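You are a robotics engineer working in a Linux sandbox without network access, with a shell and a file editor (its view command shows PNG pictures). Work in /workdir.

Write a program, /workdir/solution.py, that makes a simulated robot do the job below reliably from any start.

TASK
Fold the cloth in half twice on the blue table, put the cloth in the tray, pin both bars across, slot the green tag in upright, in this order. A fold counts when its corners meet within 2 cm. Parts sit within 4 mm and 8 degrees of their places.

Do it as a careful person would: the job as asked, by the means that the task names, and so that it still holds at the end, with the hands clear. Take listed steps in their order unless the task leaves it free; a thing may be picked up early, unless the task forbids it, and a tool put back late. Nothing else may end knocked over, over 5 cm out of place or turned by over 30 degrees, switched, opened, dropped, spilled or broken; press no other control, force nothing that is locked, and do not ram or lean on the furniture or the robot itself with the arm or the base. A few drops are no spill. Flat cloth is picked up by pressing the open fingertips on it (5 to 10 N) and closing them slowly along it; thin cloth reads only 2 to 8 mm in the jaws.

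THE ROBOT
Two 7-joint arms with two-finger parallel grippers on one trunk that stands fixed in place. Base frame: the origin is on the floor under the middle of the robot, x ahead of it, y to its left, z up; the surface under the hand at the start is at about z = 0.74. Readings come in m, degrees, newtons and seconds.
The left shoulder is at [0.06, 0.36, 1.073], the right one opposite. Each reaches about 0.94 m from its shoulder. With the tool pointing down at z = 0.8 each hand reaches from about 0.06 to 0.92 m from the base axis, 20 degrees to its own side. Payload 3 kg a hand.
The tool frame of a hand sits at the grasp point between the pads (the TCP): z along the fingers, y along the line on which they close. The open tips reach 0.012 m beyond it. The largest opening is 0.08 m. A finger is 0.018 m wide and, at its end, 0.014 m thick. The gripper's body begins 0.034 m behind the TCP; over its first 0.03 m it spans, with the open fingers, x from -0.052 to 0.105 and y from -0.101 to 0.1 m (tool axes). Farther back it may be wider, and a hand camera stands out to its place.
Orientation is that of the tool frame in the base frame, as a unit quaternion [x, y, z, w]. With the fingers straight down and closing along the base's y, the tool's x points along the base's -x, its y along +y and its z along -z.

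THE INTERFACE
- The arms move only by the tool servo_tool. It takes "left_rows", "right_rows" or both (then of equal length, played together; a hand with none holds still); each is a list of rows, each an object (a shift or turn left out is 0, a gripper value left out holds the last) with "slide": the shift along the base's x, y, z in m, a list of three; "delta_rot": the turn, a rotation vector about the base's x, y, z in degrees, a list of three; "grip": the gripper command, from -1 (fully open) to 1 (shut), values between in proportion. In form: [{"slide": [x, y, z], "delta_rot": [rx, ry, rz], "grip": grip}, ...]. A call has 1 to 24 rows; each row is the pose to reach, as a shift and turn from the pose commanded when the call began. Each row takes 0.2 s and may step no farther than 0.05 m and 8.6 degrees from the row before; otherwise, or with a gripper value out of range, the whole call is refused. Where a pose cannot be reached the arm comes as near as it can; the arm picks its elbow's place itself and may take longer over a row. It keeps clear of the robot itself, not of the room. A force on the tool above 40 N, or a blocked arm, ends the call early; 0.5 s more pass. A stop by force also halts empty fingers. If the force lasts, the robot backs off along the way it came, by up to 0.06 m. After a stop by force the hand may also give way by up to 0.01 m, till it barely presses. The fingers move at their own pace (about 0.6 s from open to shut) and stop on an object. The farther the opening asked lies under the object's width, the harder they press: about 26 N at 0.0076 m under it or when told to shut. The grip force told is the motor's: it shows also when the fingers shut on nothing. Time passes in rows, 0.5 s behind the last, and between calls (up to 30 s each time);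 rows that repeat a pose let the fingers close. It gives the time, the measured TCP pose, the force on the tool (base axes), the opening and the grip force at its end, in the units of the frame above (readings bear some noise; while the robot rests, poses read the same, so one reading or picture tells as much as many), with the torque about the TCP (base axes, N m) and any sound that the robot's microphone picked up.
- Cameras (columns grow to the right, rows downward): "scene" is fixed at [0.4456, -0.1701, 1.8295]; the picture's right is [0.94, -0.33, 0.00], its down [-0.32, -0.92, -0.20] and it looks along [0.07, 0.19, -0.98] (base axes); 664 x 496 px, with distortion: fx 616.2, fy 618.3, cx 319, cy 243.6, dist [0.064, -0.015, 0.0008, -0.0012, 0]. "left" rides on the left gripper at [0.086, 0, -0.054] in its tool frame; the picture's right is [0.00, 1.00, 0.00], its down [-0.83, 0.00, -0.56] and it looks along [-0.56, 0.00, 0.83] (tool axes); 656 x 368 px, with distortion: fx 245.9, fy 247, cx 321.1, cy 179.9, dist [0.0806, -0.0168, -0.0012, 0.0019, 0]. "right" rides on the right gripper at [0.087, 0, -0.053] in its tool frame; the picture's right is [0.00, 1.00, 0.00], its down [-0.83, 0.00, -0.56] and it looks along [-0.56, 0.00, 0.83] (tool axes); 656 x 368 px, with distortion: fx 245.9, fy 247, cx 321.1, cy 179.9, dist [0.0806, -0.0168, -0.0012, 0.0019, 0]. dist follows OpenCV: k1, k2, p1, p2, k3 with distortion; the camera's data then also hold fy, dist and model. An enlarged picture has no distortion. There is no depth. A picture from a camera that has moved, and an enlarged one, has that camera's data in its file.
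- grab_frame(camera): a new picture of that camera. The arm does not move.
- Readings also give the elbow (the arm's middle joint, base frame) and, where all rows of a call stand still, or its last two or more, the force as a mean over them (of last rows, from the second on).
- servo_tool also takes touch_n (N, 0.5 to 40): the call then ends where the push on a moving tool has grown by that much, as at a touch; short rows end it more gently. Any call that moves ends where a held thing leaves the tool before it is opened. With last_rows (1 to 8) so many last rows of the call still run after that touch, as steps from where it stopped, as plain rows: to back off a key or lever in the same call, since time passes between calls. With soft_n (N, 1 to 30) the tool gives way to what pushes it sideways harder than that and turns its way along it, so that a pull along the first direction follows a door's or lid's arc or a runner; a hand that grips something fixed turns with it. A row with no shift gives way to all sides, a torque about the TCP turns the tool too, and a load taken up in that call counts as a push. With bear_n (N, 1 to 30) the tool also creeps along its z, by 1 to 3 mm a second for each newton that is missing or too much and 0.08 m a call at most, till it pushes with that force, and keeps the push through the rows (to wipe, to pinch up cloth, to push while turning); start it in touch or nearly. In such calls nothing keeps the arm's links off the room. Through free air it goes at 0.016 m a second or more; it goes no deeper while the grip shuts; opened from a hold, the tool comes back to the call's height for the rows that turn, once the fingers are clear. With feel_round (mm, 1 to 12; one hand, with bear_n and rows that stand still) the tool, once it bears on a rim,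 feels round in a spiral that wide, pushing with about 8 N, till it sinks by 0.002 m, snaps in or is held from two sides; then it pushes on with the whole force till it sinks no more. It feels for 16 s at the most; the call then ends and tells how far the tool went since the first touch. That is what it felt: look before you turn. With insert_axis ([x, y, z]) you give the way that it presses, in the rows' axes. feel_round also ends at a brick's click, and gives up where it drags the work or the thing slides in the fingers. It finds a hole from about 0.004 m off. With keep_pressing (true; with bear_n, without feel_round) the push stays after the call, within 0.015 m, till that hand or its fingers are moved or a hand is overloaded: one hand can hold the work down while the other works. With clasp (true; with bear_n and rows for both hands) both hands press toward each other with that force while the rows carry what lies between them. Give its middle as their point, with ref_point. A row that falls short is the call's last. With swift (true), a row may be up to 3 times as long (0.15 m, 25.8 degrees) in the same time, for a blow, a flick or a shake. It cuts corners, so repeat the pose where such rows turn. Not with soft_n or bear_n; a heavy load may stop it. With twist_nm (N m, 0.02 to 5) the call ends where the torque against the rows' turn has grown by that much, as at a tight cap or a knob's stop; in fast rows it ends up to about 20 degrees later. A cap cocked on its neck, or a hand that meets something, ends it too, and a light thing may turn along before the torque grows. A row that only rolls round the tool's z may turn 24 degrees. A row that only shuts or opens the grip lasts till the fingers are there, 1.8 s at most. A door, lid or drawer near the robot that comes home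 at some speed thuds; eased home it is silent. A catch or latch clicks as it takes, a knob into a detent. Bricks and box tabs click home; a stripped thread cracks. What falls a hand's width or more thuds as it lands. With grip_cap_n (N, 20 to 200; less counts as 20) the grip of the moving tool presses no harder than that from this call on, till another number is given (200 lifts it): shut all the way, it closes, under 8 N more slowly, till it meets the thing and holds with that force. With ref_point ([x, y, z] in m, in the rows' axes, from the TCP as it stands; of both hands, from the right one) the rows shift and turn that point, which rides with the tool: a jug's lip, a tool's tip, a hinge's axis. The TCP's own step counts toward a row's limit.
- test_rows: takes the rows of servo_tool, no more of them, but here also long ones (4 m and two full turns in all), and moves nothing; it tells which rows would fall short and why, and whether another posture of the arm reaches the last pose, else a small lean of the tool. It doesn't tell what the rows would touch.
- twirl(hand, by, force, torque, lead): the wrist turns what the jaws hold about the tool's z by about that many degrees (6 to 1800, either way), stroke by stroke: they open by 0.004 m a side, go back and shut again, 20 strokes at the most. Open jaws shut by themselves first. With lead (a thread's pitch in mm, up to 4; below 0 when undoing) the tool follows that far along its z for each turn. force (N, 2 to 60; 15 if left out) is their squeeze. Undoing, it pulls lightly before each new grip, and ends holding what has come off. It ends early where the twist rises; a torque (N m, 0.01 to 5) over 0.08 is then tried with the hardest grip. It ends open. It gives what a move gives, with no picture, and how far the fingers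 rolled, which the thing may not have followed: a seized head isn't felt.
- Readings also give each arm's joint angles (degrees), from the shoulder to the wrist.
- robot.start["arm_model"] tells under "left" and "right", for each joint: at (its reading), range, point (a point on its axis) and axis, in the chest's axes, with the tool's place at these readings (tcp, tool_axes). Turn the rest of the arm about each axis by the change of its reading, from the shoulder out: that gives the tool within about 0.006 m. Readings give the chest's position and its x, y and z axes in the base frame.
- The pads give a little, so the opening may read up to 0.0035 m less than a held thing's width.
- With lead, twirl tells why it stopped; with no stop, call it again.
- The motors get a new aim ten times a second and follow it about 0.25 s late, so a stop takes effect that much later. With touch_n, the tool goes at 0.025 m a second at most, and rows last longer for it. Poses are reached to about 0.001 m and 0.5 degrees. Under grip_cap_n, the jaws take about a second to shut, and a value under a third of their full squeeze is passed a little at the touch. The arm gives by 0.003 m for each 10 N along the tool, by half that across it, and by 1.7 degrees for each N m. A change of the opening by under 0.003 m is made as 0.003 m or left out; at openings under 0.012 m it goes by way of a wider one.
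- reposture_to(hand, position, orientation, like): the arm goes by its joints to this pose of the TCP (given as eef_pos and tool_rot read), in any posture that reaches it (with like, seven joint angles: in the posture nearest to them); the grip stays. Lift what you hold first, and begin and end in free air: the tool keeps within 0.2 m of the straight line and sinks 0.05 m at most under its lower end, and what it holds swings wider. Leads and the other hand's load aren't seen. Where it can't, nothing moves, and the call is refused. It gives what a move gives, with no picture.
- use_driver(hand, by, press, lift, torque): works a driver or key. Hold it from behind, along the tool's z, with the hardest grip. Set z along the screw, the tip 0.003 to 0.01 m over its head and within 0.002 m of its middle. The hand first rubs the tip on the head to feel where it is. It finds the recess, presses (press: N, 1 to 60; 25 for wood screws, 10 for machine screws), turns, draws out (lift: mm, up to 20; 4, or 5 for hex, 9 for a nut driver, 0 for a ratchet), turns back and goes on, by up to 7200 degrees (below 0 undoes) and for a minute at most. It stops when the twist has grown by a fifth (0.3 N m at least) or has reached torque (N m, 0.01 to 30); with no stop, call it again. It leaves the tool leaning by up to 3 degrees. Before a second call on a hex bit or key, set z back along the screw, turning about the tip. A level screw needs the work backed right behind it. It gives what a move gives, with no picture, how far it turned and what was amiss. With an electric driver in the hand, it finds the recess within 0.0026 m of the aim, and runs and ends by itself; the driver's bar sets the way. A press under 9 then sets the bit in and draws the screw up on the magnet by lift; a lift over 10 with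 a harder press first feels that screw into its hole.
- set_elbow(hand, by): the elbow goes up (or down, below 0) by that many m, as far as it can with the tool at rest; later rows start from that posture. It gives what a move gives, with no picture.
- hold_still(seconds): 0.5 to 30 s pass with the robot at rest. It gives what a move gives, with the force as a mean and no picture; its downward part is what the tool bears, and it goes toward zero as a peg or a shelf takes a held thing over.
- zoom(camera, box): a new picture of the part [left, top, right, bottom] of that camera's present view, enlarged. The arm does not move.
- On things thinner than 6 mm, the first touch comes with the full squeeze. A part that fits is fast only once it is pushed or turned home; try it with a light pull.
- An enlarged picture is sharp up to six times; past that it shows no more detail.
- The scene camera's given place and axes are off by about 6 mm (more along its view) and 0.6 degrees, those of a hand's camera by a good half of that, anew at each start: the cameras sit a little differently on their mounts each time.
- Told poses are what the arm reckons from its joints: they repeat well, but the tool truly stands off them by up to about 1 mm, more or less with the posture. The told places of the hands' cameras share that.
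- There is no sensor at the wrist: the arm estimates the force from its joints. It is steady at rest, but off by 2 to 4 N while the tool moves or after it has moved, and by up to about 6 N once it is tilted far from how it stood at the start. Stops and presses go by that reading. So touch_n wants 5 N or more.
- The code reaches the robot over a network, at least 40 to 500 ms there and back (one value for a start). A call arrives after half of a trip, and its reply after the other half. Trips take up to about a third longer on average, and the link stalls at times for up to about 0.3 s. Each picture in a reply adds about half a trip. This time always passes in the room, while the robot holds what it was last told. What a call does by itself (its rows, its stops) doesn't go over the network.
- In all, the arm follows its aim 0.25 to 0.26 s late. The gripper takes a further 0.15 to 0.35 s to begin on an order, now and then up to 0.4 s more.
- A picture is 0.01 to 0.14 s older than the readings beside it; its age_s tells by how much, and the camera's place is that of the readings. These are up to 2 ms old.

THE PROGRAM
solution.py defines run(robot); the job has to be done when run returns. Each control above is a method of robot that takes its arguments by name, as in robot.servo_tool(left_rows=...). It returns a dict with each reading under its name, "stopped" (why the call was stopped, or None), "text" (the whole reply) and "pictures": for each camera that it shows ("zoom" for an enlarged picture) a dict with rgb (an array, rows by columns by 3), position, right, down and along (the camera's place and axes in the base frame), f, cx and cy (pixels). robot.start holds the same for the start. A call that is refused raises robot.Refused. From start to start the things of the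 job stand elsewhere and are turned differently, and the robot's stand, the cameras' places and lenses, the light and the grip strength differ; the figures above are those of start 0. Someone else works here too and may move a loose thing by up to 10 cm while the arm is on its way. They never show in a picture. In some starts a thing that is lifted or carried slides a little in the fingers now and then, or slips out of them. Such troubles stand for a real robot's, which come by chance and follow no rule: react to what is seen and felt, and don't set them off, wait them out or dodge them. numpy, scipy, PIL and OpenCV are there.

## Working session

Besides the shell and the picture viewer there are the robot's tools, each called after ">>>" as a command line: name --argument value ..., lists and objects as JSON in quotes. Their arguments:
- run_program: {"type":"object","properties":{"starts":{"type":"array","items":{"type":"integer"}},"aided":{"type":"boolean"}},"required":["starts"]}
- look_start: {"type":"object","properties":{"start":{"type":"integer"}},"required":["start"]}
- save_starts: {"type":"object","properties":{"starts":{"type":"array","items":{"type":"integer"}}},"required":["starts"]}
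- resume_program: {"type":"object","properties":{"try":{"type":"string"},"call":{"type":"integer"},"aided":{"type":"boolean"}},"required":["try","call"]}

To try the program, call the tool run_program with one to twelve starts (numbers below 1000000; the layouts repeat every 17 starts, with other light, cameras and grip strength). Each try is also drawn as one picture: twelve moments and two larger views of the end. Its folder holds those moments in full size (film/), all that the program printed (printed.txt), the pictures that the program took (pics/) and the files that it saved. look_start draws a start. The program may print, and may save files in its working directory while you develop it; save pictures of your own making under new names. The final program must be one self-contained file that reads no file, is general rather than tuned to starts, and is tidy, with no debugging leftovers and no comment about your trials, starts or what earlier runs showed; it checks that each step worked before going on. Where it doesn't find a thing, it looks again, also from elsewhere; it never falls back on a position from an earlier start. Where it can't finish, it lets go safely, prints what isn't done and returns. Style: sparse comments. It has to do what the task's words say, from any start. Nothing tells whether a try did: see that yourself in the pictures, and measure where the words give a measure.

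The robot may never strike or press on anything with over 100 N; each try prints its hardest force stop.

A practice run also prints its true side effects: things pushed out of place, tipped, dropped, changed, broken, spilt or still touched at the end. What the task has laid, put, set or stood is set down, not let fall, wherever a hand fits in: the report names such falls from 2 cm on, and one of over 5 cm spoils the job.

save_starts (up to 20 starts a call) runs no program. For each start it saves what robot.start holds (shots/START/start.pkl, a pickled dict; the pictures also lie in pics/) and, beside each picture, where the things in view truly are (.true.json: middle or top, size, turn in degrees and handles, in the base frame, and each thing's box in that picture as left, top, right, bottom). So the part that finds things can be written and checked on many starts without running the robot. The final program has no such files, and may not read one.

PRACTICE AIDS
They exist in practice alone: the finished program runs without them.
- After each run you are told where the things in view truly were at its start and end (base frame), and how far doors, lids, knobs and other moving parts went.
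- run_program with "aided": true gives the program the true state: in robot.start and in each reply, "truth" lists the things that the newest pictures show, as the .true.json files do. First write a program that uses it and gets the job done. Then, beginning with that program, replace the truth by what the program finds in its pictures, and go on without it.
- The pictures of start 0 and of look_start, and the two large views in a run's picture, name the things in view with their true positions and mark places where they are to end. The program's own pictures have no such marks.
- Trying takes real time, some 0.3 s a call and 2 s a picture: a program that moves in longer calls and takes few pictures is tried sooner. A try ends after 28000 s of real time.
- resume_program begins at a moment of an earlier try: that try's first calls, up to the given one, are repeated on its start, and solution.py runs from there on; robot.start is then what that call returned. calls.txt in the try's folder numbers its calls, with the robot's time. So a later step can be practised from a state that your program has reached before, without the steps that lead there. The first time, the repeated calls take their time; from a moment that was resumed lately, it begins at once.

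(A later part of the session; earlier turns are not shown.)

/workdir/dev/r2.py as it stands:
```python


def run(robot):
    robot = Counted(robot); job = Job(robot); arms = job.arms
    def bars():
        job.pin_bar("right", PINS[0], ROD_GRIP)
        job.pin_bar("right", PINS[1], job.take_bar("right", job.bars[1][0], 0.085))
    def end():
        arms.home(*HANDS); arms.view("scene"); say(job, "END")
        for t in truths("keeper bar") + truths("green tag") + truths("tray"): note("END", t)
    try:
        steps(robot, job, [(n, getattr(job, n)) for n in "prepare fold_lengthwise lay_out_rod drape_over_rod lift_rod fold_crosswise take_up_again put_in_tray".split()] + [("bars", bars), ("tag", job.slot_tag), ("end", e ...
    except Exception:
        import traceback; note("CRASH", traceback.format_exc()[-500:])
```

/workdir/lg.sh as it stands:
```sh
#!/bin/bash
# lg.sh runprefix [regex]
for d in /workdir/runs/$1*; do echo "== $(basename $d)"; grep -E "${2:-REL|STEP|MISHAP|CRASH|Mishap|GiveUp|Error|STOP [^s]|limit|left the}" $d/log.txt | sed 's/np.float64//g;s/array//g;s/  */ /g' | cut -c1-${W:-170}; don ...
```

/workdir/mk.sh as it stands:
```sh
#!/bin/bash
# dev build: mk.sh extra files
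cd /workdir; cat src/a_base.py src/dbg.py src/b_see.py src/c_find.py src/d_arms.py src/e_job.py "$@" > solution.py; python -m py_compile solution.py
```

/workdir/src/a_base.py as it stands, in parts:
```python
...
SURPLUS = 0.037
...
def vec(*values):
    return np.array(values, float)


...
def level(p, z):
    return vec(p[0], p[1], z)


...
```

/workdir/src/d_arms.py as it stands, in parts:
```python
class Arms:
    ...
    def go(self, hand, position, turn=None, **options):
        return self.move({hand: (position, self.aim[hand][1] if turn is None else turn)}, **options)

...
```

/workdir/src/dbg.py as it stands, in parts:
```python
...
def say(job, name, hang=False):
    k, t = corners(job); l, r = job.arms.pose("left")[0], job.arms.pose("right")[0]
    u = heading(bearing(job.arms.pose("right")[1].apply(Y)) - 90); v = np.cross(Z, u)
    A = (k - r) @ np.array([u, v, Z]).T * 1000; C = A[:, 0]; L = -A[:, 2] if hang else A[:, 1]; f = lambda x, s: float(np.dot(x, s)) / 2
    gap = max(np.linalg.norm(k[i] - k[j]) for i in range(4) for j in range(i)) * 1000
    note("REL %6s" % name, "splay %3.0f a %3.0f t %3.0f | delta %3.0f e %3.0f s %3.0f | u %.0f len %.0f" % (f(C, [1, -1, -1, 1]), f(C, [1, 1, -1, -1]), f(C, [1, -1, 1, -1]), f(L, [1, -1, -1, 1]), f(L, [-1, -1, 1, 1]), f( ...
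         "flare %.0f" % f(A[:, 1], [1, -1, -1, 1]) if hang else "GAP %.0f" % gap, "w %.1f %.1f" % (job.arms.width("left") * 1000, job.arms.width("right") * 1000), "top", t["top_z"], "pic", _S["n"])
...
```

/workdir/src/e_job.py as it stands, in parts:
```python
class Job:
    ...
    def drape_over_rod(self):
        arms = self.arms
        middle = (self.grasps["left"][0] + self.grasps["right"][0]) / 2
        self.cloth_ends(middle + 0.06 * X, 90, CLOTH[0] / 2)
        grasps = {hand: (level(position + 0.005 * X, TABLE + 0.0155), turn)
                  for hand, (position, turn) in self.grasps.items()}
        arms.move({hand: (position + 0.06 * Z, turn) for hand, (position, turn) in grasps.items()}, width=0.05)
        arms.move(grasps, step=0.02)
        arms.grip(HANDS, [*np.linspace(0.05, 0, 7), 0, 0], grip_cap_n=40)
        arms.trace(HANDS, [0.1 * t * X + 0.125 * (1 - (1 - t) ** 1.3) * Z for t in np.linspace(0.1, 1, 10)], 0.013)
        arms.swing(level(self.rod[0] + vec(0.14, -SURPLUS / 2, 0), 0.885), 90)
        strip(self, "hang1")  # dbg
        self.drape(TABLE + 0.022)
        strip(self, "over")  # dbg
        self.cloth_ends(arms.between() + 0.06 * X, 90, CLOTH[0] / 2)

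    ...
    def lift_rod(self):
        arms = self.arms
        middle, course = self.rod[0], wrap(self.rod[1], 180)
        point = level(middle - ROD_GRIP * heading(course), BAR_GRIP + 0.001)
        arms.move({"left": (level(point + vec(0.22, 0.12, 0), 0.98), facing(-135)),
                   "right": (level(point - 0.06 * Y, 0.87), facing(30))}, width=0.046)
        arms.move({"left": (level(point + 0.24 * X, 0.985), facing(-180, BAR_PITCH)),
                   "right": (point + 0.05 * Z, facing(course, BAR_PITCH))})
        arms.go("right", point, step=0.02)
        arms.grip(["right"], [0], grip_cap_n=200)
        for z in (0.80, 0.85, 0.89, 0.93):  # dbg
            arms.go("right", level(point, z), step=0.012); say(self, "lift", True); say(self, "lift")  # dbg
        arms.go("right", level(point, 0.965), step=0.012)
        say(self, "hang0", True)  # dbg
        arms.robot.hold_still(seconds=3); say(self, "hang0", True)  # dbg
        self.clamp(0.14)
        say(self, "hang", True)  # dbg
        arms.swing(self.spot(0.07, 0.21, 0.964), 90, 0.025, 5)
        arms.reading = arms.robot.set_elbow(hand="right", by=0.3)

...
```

>>> resume_program --try "070_start4" --call 70 --aided true

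```text
start 4: the program ran to its end; ended at 188 s after 28 calls; force stops 0; side effects: ks bar is still touched; ticking is still touched; picture: runs/071_start4/film.png
truly, at the start (base frame, m): cloth middle [0.523, -0.036, 0.741], its own corners [[0.398, 0.158, 0.741], [0.38, -0.202, 0.742], [0.639, -0.224, 0.741], [0.657, 0.135, 0.741]], 100% lying open; blue table top [0.649, 0.415, 0.74], turned -90.0 degrees; tray top [0.545, 0.315, 0.744], turned -90.0 degrees; keeper bar middle [0.705, -0.045, 0.748], turned -92.0 degrees; keeper bar middle [0.76, -0.064, 0.748], turned -92.0 degrees; green tag middle [0.705, 0.13, 0.78], turned -90.0 degrees; tray middle [0.539, 0.315, 0.767], turned -90.0 degrees; swatch pad middle [0.6, 0.515, 0.752], turned -180.0 degrees; binding roll middle [0.46, 0.515, 0.756], turned 90.0 degrees; leaflet middle [0.843, 0.425, 0.873], turned -90.0 degrees; red tag middle [0.765, 0.13, 0.78], turned -90.0 degrees; brown mailer right inner wall middle [0.52, 0.614, 0.741], turned to 0.0 degrees (shut 90.0, open 0.0); brown mailer right wall top middle [0.52, 0.645, 0.741], turned to 0.0 degrees (shut 90.0, open 0.0); brown mailer right outer wall middle [0.52, 0.678, 0.741], turned to 0.0 degrees (shut 90.0, open 0.0); brown mailer right back ear middle [0.611, 0.682, 0.741], turned to 0.0 degrees (shut 90.0, open 0.0); label roll middle [0.898, -0.18, 0.76], turned 90.0 degrees
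truly, at the end (base frame, m): cloth middle [0.421, 0.021, 0.886], its own corners [[0.402, 0.074, 0.826], [0.429, 0.071, 0.772], [0.442, 0.077, 0.764], [0.394, 0.08, 0.843]], 10% lying open; blue table top [0.649, 0.415, 0.74], turned -90.0 degrees; tray top [0.545, 0.315, 0.744], turned -90.0 degrees; keeper bar middle [0.419, -0.024, 0.957], turned -90.0 degrees; keeper bar middle [0.76, -0.064, 0.748], turned -92.0 degrees; green tag middle [0.705, 0.13, 0.78], turned -90.0 degrees; tray middle [0.539, 0.315, 0.767], turned -90.0 degrees; red tag middle [0.765, 0.13, 0.78], turned -90.0 degrees
truly, parts that move: brown mailer right inner wall turns from 90 (shut) to 0 (open) degrees: 0 at the start, 0 to 0 on the way, 0 at the end; brown mailer right wall top turns from 90 (shut) to 0 (open) degrees: 0 at the start, 0 to 0 on the way, 0 at the end; brown mailer right outer wall turns from 90 (shut) to 0 (open) degrees: 0 at the start, 0 to 0 on the way, 0 at the end; brown mailer right back ear turns from 90 (shut) to 0 (open) degrees: 0 at the start, 0 to 0 on the way, 0 at the end
```

>>> resume_program --try "066_start0" --call 35 --aided true

```text
start 0: the program ran to its end; ended at 181 s after 64 calls; force stops 0; side effects: ks bar is still touched; ticking is still touched; picture: runs/072_start0/film.png
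truly, at the start (base frame, m): cloth middle [0.53, -0.129, 0.741], its own corners [[0.395, 0.058, 0.741], [0.396, -0.302, 0.742], [0.656, -0.311, 0.741], [0.655, 0.049, 0.741]], 100% lying open; blue table top [0.649, 0.315, 0.74], turned -90.0 degrees; tray top [0.545, 0.215, 0.744], turned -90.0 degrees; keeper bar middle [0.703, -0.179, 0.748], turned -86.0 degrees; keeper bar middle [0.805, -0.166, 0.748], turned -99.0 degrees; green tag middle [0.705, 0.03, 0.78], turned -90.0 degrees; tray middle [0.539, 0.215, 0.767], turned -90.0 degrees; leaflet middle [0.843, 0.325, 0.873], turned -90.0 degrees; swatch pad middle [0.6, 0.415, 0.752], turned -180.0 degrees; binding roll middle [0.46, 0.415, 0.756], turned 90.0 degrees; red tag middle [0.765, 0.03, 0.78], turned -90.0 degrees; brown mailer right inner wall middle [0.52, 0.514, 0.741], turned to 0.0 degrees (shut 90.0, open 0.0); brown mailer right wall top middle [0.52, 0.545, 0.741], turned to 0.0 degrees (shut 90.0, open 0.0); brown mailer right back ear middle [0.612, 0.582, 0.741], turned to 0.0 degrees (shut 90.0, open 0.0); brown mailer right outer wall middle [0.52, 0.578, 0.741], turned to 0.0 degrees (shut 90.0, open 0.0)
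truly, at the end (base frame, m): cloth middle [0.417, -0.079, 0.888], its own corners [[0.393, -0.03, 0.81], [0.431, -0.026, 0.786], [0.433, -0.011, 0.784], [0.388, -0.032, 0.825]], 9% lying open; blue table top [0.649, 0.315, 0.74], turned -90.0 degrees; tray top [0.545, 0.215, 0.744], turned -90.0 degrees; keeper bar middle [0.416, -0.124, 0.956], turned -90.0 degrees; keeper bar middle [0.805, -0.166, 0.748], turned -99.0 degrees; green tag middle [0.705, 0.03, 0.78], turned -90.0 degrees; tray middle [0.539, 0.215, 0.767], turned -90.0 degrees; red tag middle [0.765, 0.03, 0.78], turned -90.0 degrees
truly, parts that move: brown mailer right inner wall turns from 90 (shut) to 0 (open) degrees: 0 at the start, 0 to 0 on the way, 0 at the end; brown mailer right wall top turns from 90 (shut) to 0 (open) degrees: 0 at the start, 0 to 0 on the way, 0 at the end; brown mailer right back ear turns from 90 (shut) to 0 (open) degrees: 0 at the start, 0 to 0 on the way, 0 at the end; brown mailer right outer wall turns from 90 (shut) to 0 (open) degrees: 0 at the start, 0 to 0 on the way, 0 at the end; brown mailer right front ear turns from 90 (shut) to 0 (open) degrees: -0 at the start, -0 to -0 on the way, -0 at the end
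```

```bash
cd /workdir; ls -l --time-style=full-iso runs/07[12]*/{solution.py,log.txt} | cut -c30-; ./lg.sh 07[12] "REL|STEP|CRASH|Mishap|GiveUp|Error|STOP [^s]|limit|left the|seat"
```

```text
9 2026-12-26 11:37:12.003739844 +0000 runs/071_start4/log.txt
0 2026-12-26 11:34:10.633506078 +0000 runs/071_start4/solution.py
5 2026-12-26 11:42:21.835054549 +0000 runs/072_start0/log.txt
0 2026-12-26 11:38:50.590198378 +0000 runs/072_start0/solution.py
== 071_start4
 0.0 STEP lift_rod call 0
 156.7 REL lift splay 0 a -0 t 2 | delta -0 e -2 s 0 | u 184 len 57 flare 307 w 45.5 21.6 top 0.815 pic 1
 156.7 REL lift splay 0 a -0 t 2 | delta 307 e -11 s 0 | u 184 len -25 GAP 317 w 45.5 21.6 top 0.815 pic 2
 159.0 REL lift splay 1 a -0 t 2 | delta -0 e -2 s 0 | u 187 len 107 flare 210 w 45.5 21.6 top 0.862 pic 3
 159.0 REL lift splay 1 a -0 t 3 | delta 209 e -11 s 0 | u 187 len -36 GAP 220 w 45.5 21.6 top 0.862 pic 4
 161.0 REL lift splay 5 a -2 t 0 | delta -20 e -9 s 8 | u 187 len 137 flare 116 w 45.5 21.6 top 0.9 pic 5
 161.0 REL lift splay 6 a -3 t -0 | delta 118 e -5 s -5 | u 187 len -34 GAP 126 w 45.5 21.6 top 0.9 pic 6
 163.1 REL lift splay 12 a -4 t 1 | delta -61 e -8 s 8 | u 184 len 157 flare 73 w 45.5 21.6 top 0.939 pic 7
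 163.1 REL lift splay 12 a -4 t 1 | delta 75 e -16 s -16 | u 184 len -13 GAP 115 w 45.5 21.6 top 0.939 pic 8
 164.9 REL hang0 splay 13 a -6 t 3 | delta -69 e -5 s 12 | u 184 len 161 flare 44 w 45.5 21.6 top 0.974 pic 9
 164.9 REL hang0 splay 13 a -6 t 3 | delta -69 e -5 s 11 | u 184 len 160 flare 45 w 45.5 21.6 top 0.975 pic 10
 177.1 REL hang splay 12 a -6 t 2 | delta -68 e -5 s 13 | u 185 len 161 flare 40 w 25.3 21.6 top 0.976 pic 11
== 072_start0
 0.0 STEP lay_out_rod call 0
 104.4 STEP drape_over_rod call 18
 119.6 mv l [531.1 18.3 755.1] w14.6 F[1.2, 0.0, 1.4] | r [ 530.1 -274.3 754.8] w15.8 F[0.2, 0.4, 0.3] STOP stopped in row 5 (left hand): the held thing left the tool; th
 128.2 REL hang1 L [-7. 10. -5.] R [ 0. 8. -1.] from hands [ 2. -0. -124.] from rod [142. -19. 5.] top 0.887
 137.0 REL over L [ 3. 9. -2.] R [-3. 8. -1.] from hands [ 109. -1. -120.] from rod [ 99. -19. -14.] top 0.771
 138.8 STEP lift_rod call 36
 150.3 REL lift splay -3 a -0 t 3 | delta -0 e -2 s 0 | u 184 len 59 flare 305 w 46.0 21.7 top 0.815 pic 10
 150.3 REL lift splay -3 a -0 t 3 | delta 305 e -8 s 1 | u 184 len -20 GAP 314 w 46.0 21.7 top 0.815 pic 11
 152.9 REL lift splay -4 a 0 t 3 | delta -0 e -2 s 0 | u 185 len 108 flare 211 w 46.0 21.7 top 0.862 pic 12
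 152.9 REL lift splay -4 a 0 t 3 | delta 211 e -9 s 1 | u 185 len -27 GAP 220 w 46.0 21.7 top 0.862 pic 13
 155.2 REL lift splay -9 a -3 t 2 | delta -6 e -6 s 6 | u 184 len 146 flare 108 w 46.0 21.7 top 0.901 pic 14
 155.2 REL lift splay -9 a -3 t 2 | delta 108 e -6 s -2 | u 184 len -27 GAP 116 w 46.0 21.7 top 0.901 pic 15
 157.5 REL lift splay -4 a -5 t 7 | delta -36 e -6 s 9 | u 182 len 163 flare 58 w 46.0 21.7 top 0.94 pic 16
 157.5 REL lift splay -4 a -4 t 6 | delta 28 e 1 s -7 | u 182 len 2 GAP 59 w 46.0 21.7 top 0.94 pic 17
 159.5 REL hang0 splay -4 a -5 t 6 | delta -36 e -5 s 9 | u 184 len 163 flare 35 w 46.0 21.7 top 0.975 pic 18
 159.5 REL hang0 splay -3 a -5 t 6 | delta -36 e -5 s 9 | u 183 len 163 flare 39 w 46.0 21.7 top 0.975 pic 19
 170.9 REL hang splay -7 a -6 t 7 | delta -33 e -6 s 8 | u 184 len 163 flare 45 w 25.5 21.7 top 0.976 pic 20
```

```bash
cd /workdir; python - <<'E'
s=open('src/e_job.py').read()
s=s.replace('''        for z in (0.80, 0.85, 0.89, 0.93):  # dbg
            arms.go("right", level(point, z), step=0.012); say(self, "lift", True); say(self, "lift")  # dbg
''','').replace('''        say(self, "hang0", True)  # dbg
        arms.robot.hold_still(seconds=3); say(self, "hang0", True)  # dbg
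''','')
s=s.replace("vec(0.14, -SURPLUS / 2, 0)","vec(0.14, -0.014, 0)")
open('src/e_job.py','w').write(s)
E
./mk.sh dev/r2.py
```

```text
(no output)
```

>>> run_program --starts '[4,2]' --aided true

```text
start 4: the program ran to its end; ended at 80 s after 41 calls; force stops 0; side effects: none; picture: runs/073_start4/film.png
truly, at the start (base frame, m): cloth middle [0.523, -0.036, 0.741], its own corners [[0.398, 0.158, 0.741], [0.38, -0.202, 0.742], [0.639, -0.224, 0.741], [0.657, 0.135, 0.741]], 100% lying open; blue table top [0.649, 0.415, 0.74], turned -90.0 degrees; tray top [0.545, 0.315, 0.744], turned -90.0 degrees; keeper bar middle [0.705, -0.045, 0.748], turned -92.0 degrees; keeper bar middle [0.76, -0.064, 0.748], turned -92.0 degrees; green tag middle [0.705, 0.13, 0.78], turned -90.0 degrees; tray middle [0.539, 0.315, 0.767], turned -90.0 degrees; swatch pad middle [0.6, 0.515, 0.752], turned -180.0 degrees; binding roll middle [0.46, 0.515, 0.756], turned 90.0 degrees; leaflet middle [0.843, 0.425, 0.873], turned -90.0 degrees; red tag middle [0.765, 0.13, 0.78], turned -90.0 degrees; brown mailer right inner wall middle [0.52, 0.614, 0.741], turned to 0.0 degrees (shut 90.0, open 0.0); brown mailer right wall top middle [0.52, 0.645, 0.741], turned to 0.0 degrees (shut 90.0, open 0.0); brown mailer right outer wall middle [0.52, 0.678, 0.741], turned to 0.0 degrees (shut 90.0, open 0.0); brown mailer right back ear middle [0.611, 0.682, 0.741], turned to 0.0 degrees (shut 90.0, open 0.0); label roll middle [0.898, -0.18, 0.76], turned 90.0 degrees
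truly, at the end (base frame, m): cloth middle [0.585, -0.034, 0.742], its own corners [[0.652, 0.149, 0.741], [0.638, -0.206, 0.741], [0.641, -0.215, 0.742], [0.65, 0.14, 0.743]], 54% lying open; keeper bar middle [0.697, -0.099, 0.748], turned -93.0 degrees; keeper bar middle [0.76, -0.064, 0.748], turned -92.0 degrees; green tag middle [0.705, 0.13, 0.78], turned -90.0 degrees; tray middle [0.539, 0.315, 0.767], turned -90.0 degrees; label roll middle [0.89, -0.105, 0.76], turned 90.0 degrees; label roll middle [0.898, -0.18, 0.76], turned 90.0 degrees; label roll middle [0.898, -0.03, 0.76], turned 90.0 degrees; label roll middle [0.89, 0.045, 0.76], turned 90.0 degrees; red tag middle [0.765, 0.13, 0.78], turned -90.0 degrees; binding roll middle [0.46, 0.515, 0.756], turned 90.0 degrees; brown mailer right inner wall middle [0.52, 0.614, 0.741], turned to 0.0 degrees (shut 90.0, open 0.0); leaflet middle [0.843, 0.425, 0.873], turned -90.0 degrees; brown mailer right wall top middle [0.52, 0.645, 0.741], turned to 0.0 degrees (shut 90.0, open 0.0); brown mailer right outer wall middle [0.52, 0.678, 0.741], turned to 0.0 degrees (shut 90.0, open 0.0); brown mailer right back ear middle [0.611, 0.682, 0.741], turned to 0.0 degrees (shut 90.0, open 0.0)
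truly, parts that move: brown mailer right inner wall turns from 90 (shut) to 0 (open) degrees: 0 at the start, 0 to 0 on the way, 0 at the end; brown mailer right wall top turns from 90 (shut) to 0 (open) degrees: 0 at the start, 0 to 0 on the way, 0 at the end; brown mailer right outer wall turns from 90 (shut) to 0 (open) degrees: 0 at the start, 0 to 0 on the way, 0 at the end; brown mailer right back ear turns from 90 (shut) to 0 (open) degrees: 0 at the start, 0 to 0 on the way, 0 at the end; brown mailer right front ear turns from 90 (shut) to 0 (open) degrees: -0 at the start, -0 to -0 on the way, -0 at the end

start 2: the program ran to its end; ended at 105 s after 43 calls; force stops 0; side effects: ks bar is still touched; picture: runs/073_start2/film.png
truly, at the start (base frame, m): cloth middle [0.58, -0.229, 0.741], its own corners [[0.445, -0.042, 0.741], [0.446, -0.402, 0.742], [0.706, -0.411, 0.741], [0.705, -0.051, 0.741]], 100% lying open; blue table top [0.699, 0.215, 0.74], turned -90.0 degrees; tray top [0.595, 0.115, 0.744], turned -90.0 degrees; keeper bar middle [0.741, -0.248, 0.748], turned -88.0 degrees; keeper bar middle [0.829, -0.295, 0.748], turned 100.0 degrees; green tag middle [0.755, -0.07, 0.78], turned -90.0 degrees; brown mailer front wall middle [0.477, 0.61, 0.741], turned to 0.0 degrees (shut 90.0, open 0.0); brown mailer right front ear middle [0.478, 0.482, 0.741], turned to -0.0 degrees (shut 90.0, open 0.0); brown mailer middle [0.57, 0.61, 0.741], turned -90.0 degrees; brown mailer left front ear middle [0.478, 0.739, 0.741], turned to -0.0 degrees (shut 90.0, open 0.0); brown mailer right outer wall middle [0.57, 0.478, 0.741], turned to 0.0 degrees (shut 90.0, open 0.0); brown mailer right wall top middle [0.57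, 0.445, 0.741], turned to 0.0 degrees (shut 90.0, open 0.0); brown mailer left outer wall middle [0.57, 0.743, 0.741], turned to 0.0 degrees (shut 90.0, open 0.0); brown mailer right inner wall middle [0.57, 0.414, 0.741], turned to 0.0 degrees (shut 90.0, open 0.0); brown mailer back wall middle [0.663, 0.61, 0.741], turned to -0.0 degrees (shut 90.0, open 0.0); brown mailer left wall top middle [0.57, 0.775, 0.741], turned to 0.0 degrees (shut 90.0, open 0.0)
truly, at the end (base frame, m): cloth middle [0.635, -0.233, 0.742], its own corners [[0.701, -0.05, 0.741], [0.689, -0.404, 0.741], [0.692, -0.415, 0.742], [0.701, -0.06, 0.742]], 54% lying open; blue table top [0.699, 0.215, 0.74], turned -90.0 degrees; tray top [0.595, 0.115, 0.744], turned -90.0 degrees; keeper bar middle [0.778, -0.305, 0.748], turned -95.0 degrees; keeper bar middle [0.83, -0.296, 0.748], turned 99.0 degrees; green tag middle [0.755, -0.07, 0.78], turned -90.0 degrees; label roll middle [0.94, -0.305, 0.76], turned 90.0 degrees; tray middle [0.589, 0.115, 0.767], turned -90.0 degrees; label roll middle [0.948, -0.38, 0.76], turned 90.0 degrees; label roll middle [0.948, -0.23, 0.76], turned 90.0 degrees; label roll middle [0.94, -0.155, 0.76], turned 90.0 degrees; red tag middle [0.815, -0.07, 0.78], turned -90.0 degrees; binding roll middle [0.51, 0.315, 0.756], turned 90.0 degrees; swatch pad middle [0.65, 0.315, 0.752], turned -180.0 degrees; leaflet middle [0.893, 0.225, 0.873], turned -90.0 degrees
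truly, parts that move: brown mailer front wall turns from 90 (shut) to 0 (open) degrees: 0 at the start, 0 to 0 on the way, 0 at the end; brown mailer right front ear turns from 90 (shut) to 0 (open) degrees: -0 at the start, -0 to -0 on the way, -0 at the end; brown mailer left front ear turns from 90 (shut) to 0 (open) degrees: -0 at the start, -0 to -0 on the way, -0 at the end; brown mailer right outer wall turns from 90 (shut) to 0 (open) degrees: 0 at the start, 0 to 0 on the way, 0 at the end; brown mailer right wall top turns from 90 (shut) to 0 (open) degrees: 0 at the start, 0 to 0 on the way, 0 at the end; brown mailer left outer wall turns from 90 (shut) to 0 (open) degrees: 0 at the start, 0 to 0 on the way, 0 at the end; brown mailer right inner wall turns from 90 (shut) to 0 (open) degrees: 0 at the start, 0 to 0 on the way, 0 at the end; brown mailer back wall turns from 90 (shut) to 0 (open) degrees: -0 at the start, -0 to -0 on the way, -0 at the end
```

```bash
cd /workdir; ./lg.sh 073 "REL|STEP|CRASH|Mishap|GiveUp|Error|STOP [^s]|limit|left the|seat"
```

```text
== 073_start2
 0.0 STEP prepare call 0
 43.7 STEP fold_lengthwise call 21
 87.4 REL fold1 L [ 0. 10. -1.] R [-3. 11. -1.] from hands [ 116. -2. -118.] from rod None top 0.756
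 87.4 STEP lay_out_rod call 35
 104.6 CRASH ^^^^^^^^^^^^^^^^^^^^^^^^^^^^^^^^^^^^^^^^^^^^^^^^^^^^^^^^^^^^^^^^^^^^^^^^^^^^^^^^^^^^^^^^^
 note("STEP", name, "call", robot.n); step()
 raise Mishap("the fingers met something above the bar")
<run_path>.Mishap: the fingers met something above the bar
== 073_start4
 0.0 STEP prepare call 0
 38.0 STEP fold_lengthwise call 21
 68.1 REL fold1 L [ 2. 9. -2.] R [-3. 9. -1.] from hands [ 116. -4. -118.] from rod None top 0.757
 68.1 STEP lay_out_rod call 35
 79.7 CRASH ^^^^^^^^^^^^^^^^^^^^^^^^^^^^^^^^^^^^^^^^^^^^^^^^^^^^^^^^^^^^^^^^^^^^^^^^^^^^^^^^^^^^^^^^^^^^^^^^^^^^^^^^^^^^^^^^^^^^^^^^^^^
 note("STEP", name, "call", robot.n); step()
 raise Mishap("the bar has been moved")
<run_path>.Mishap: the bar has been moved
```

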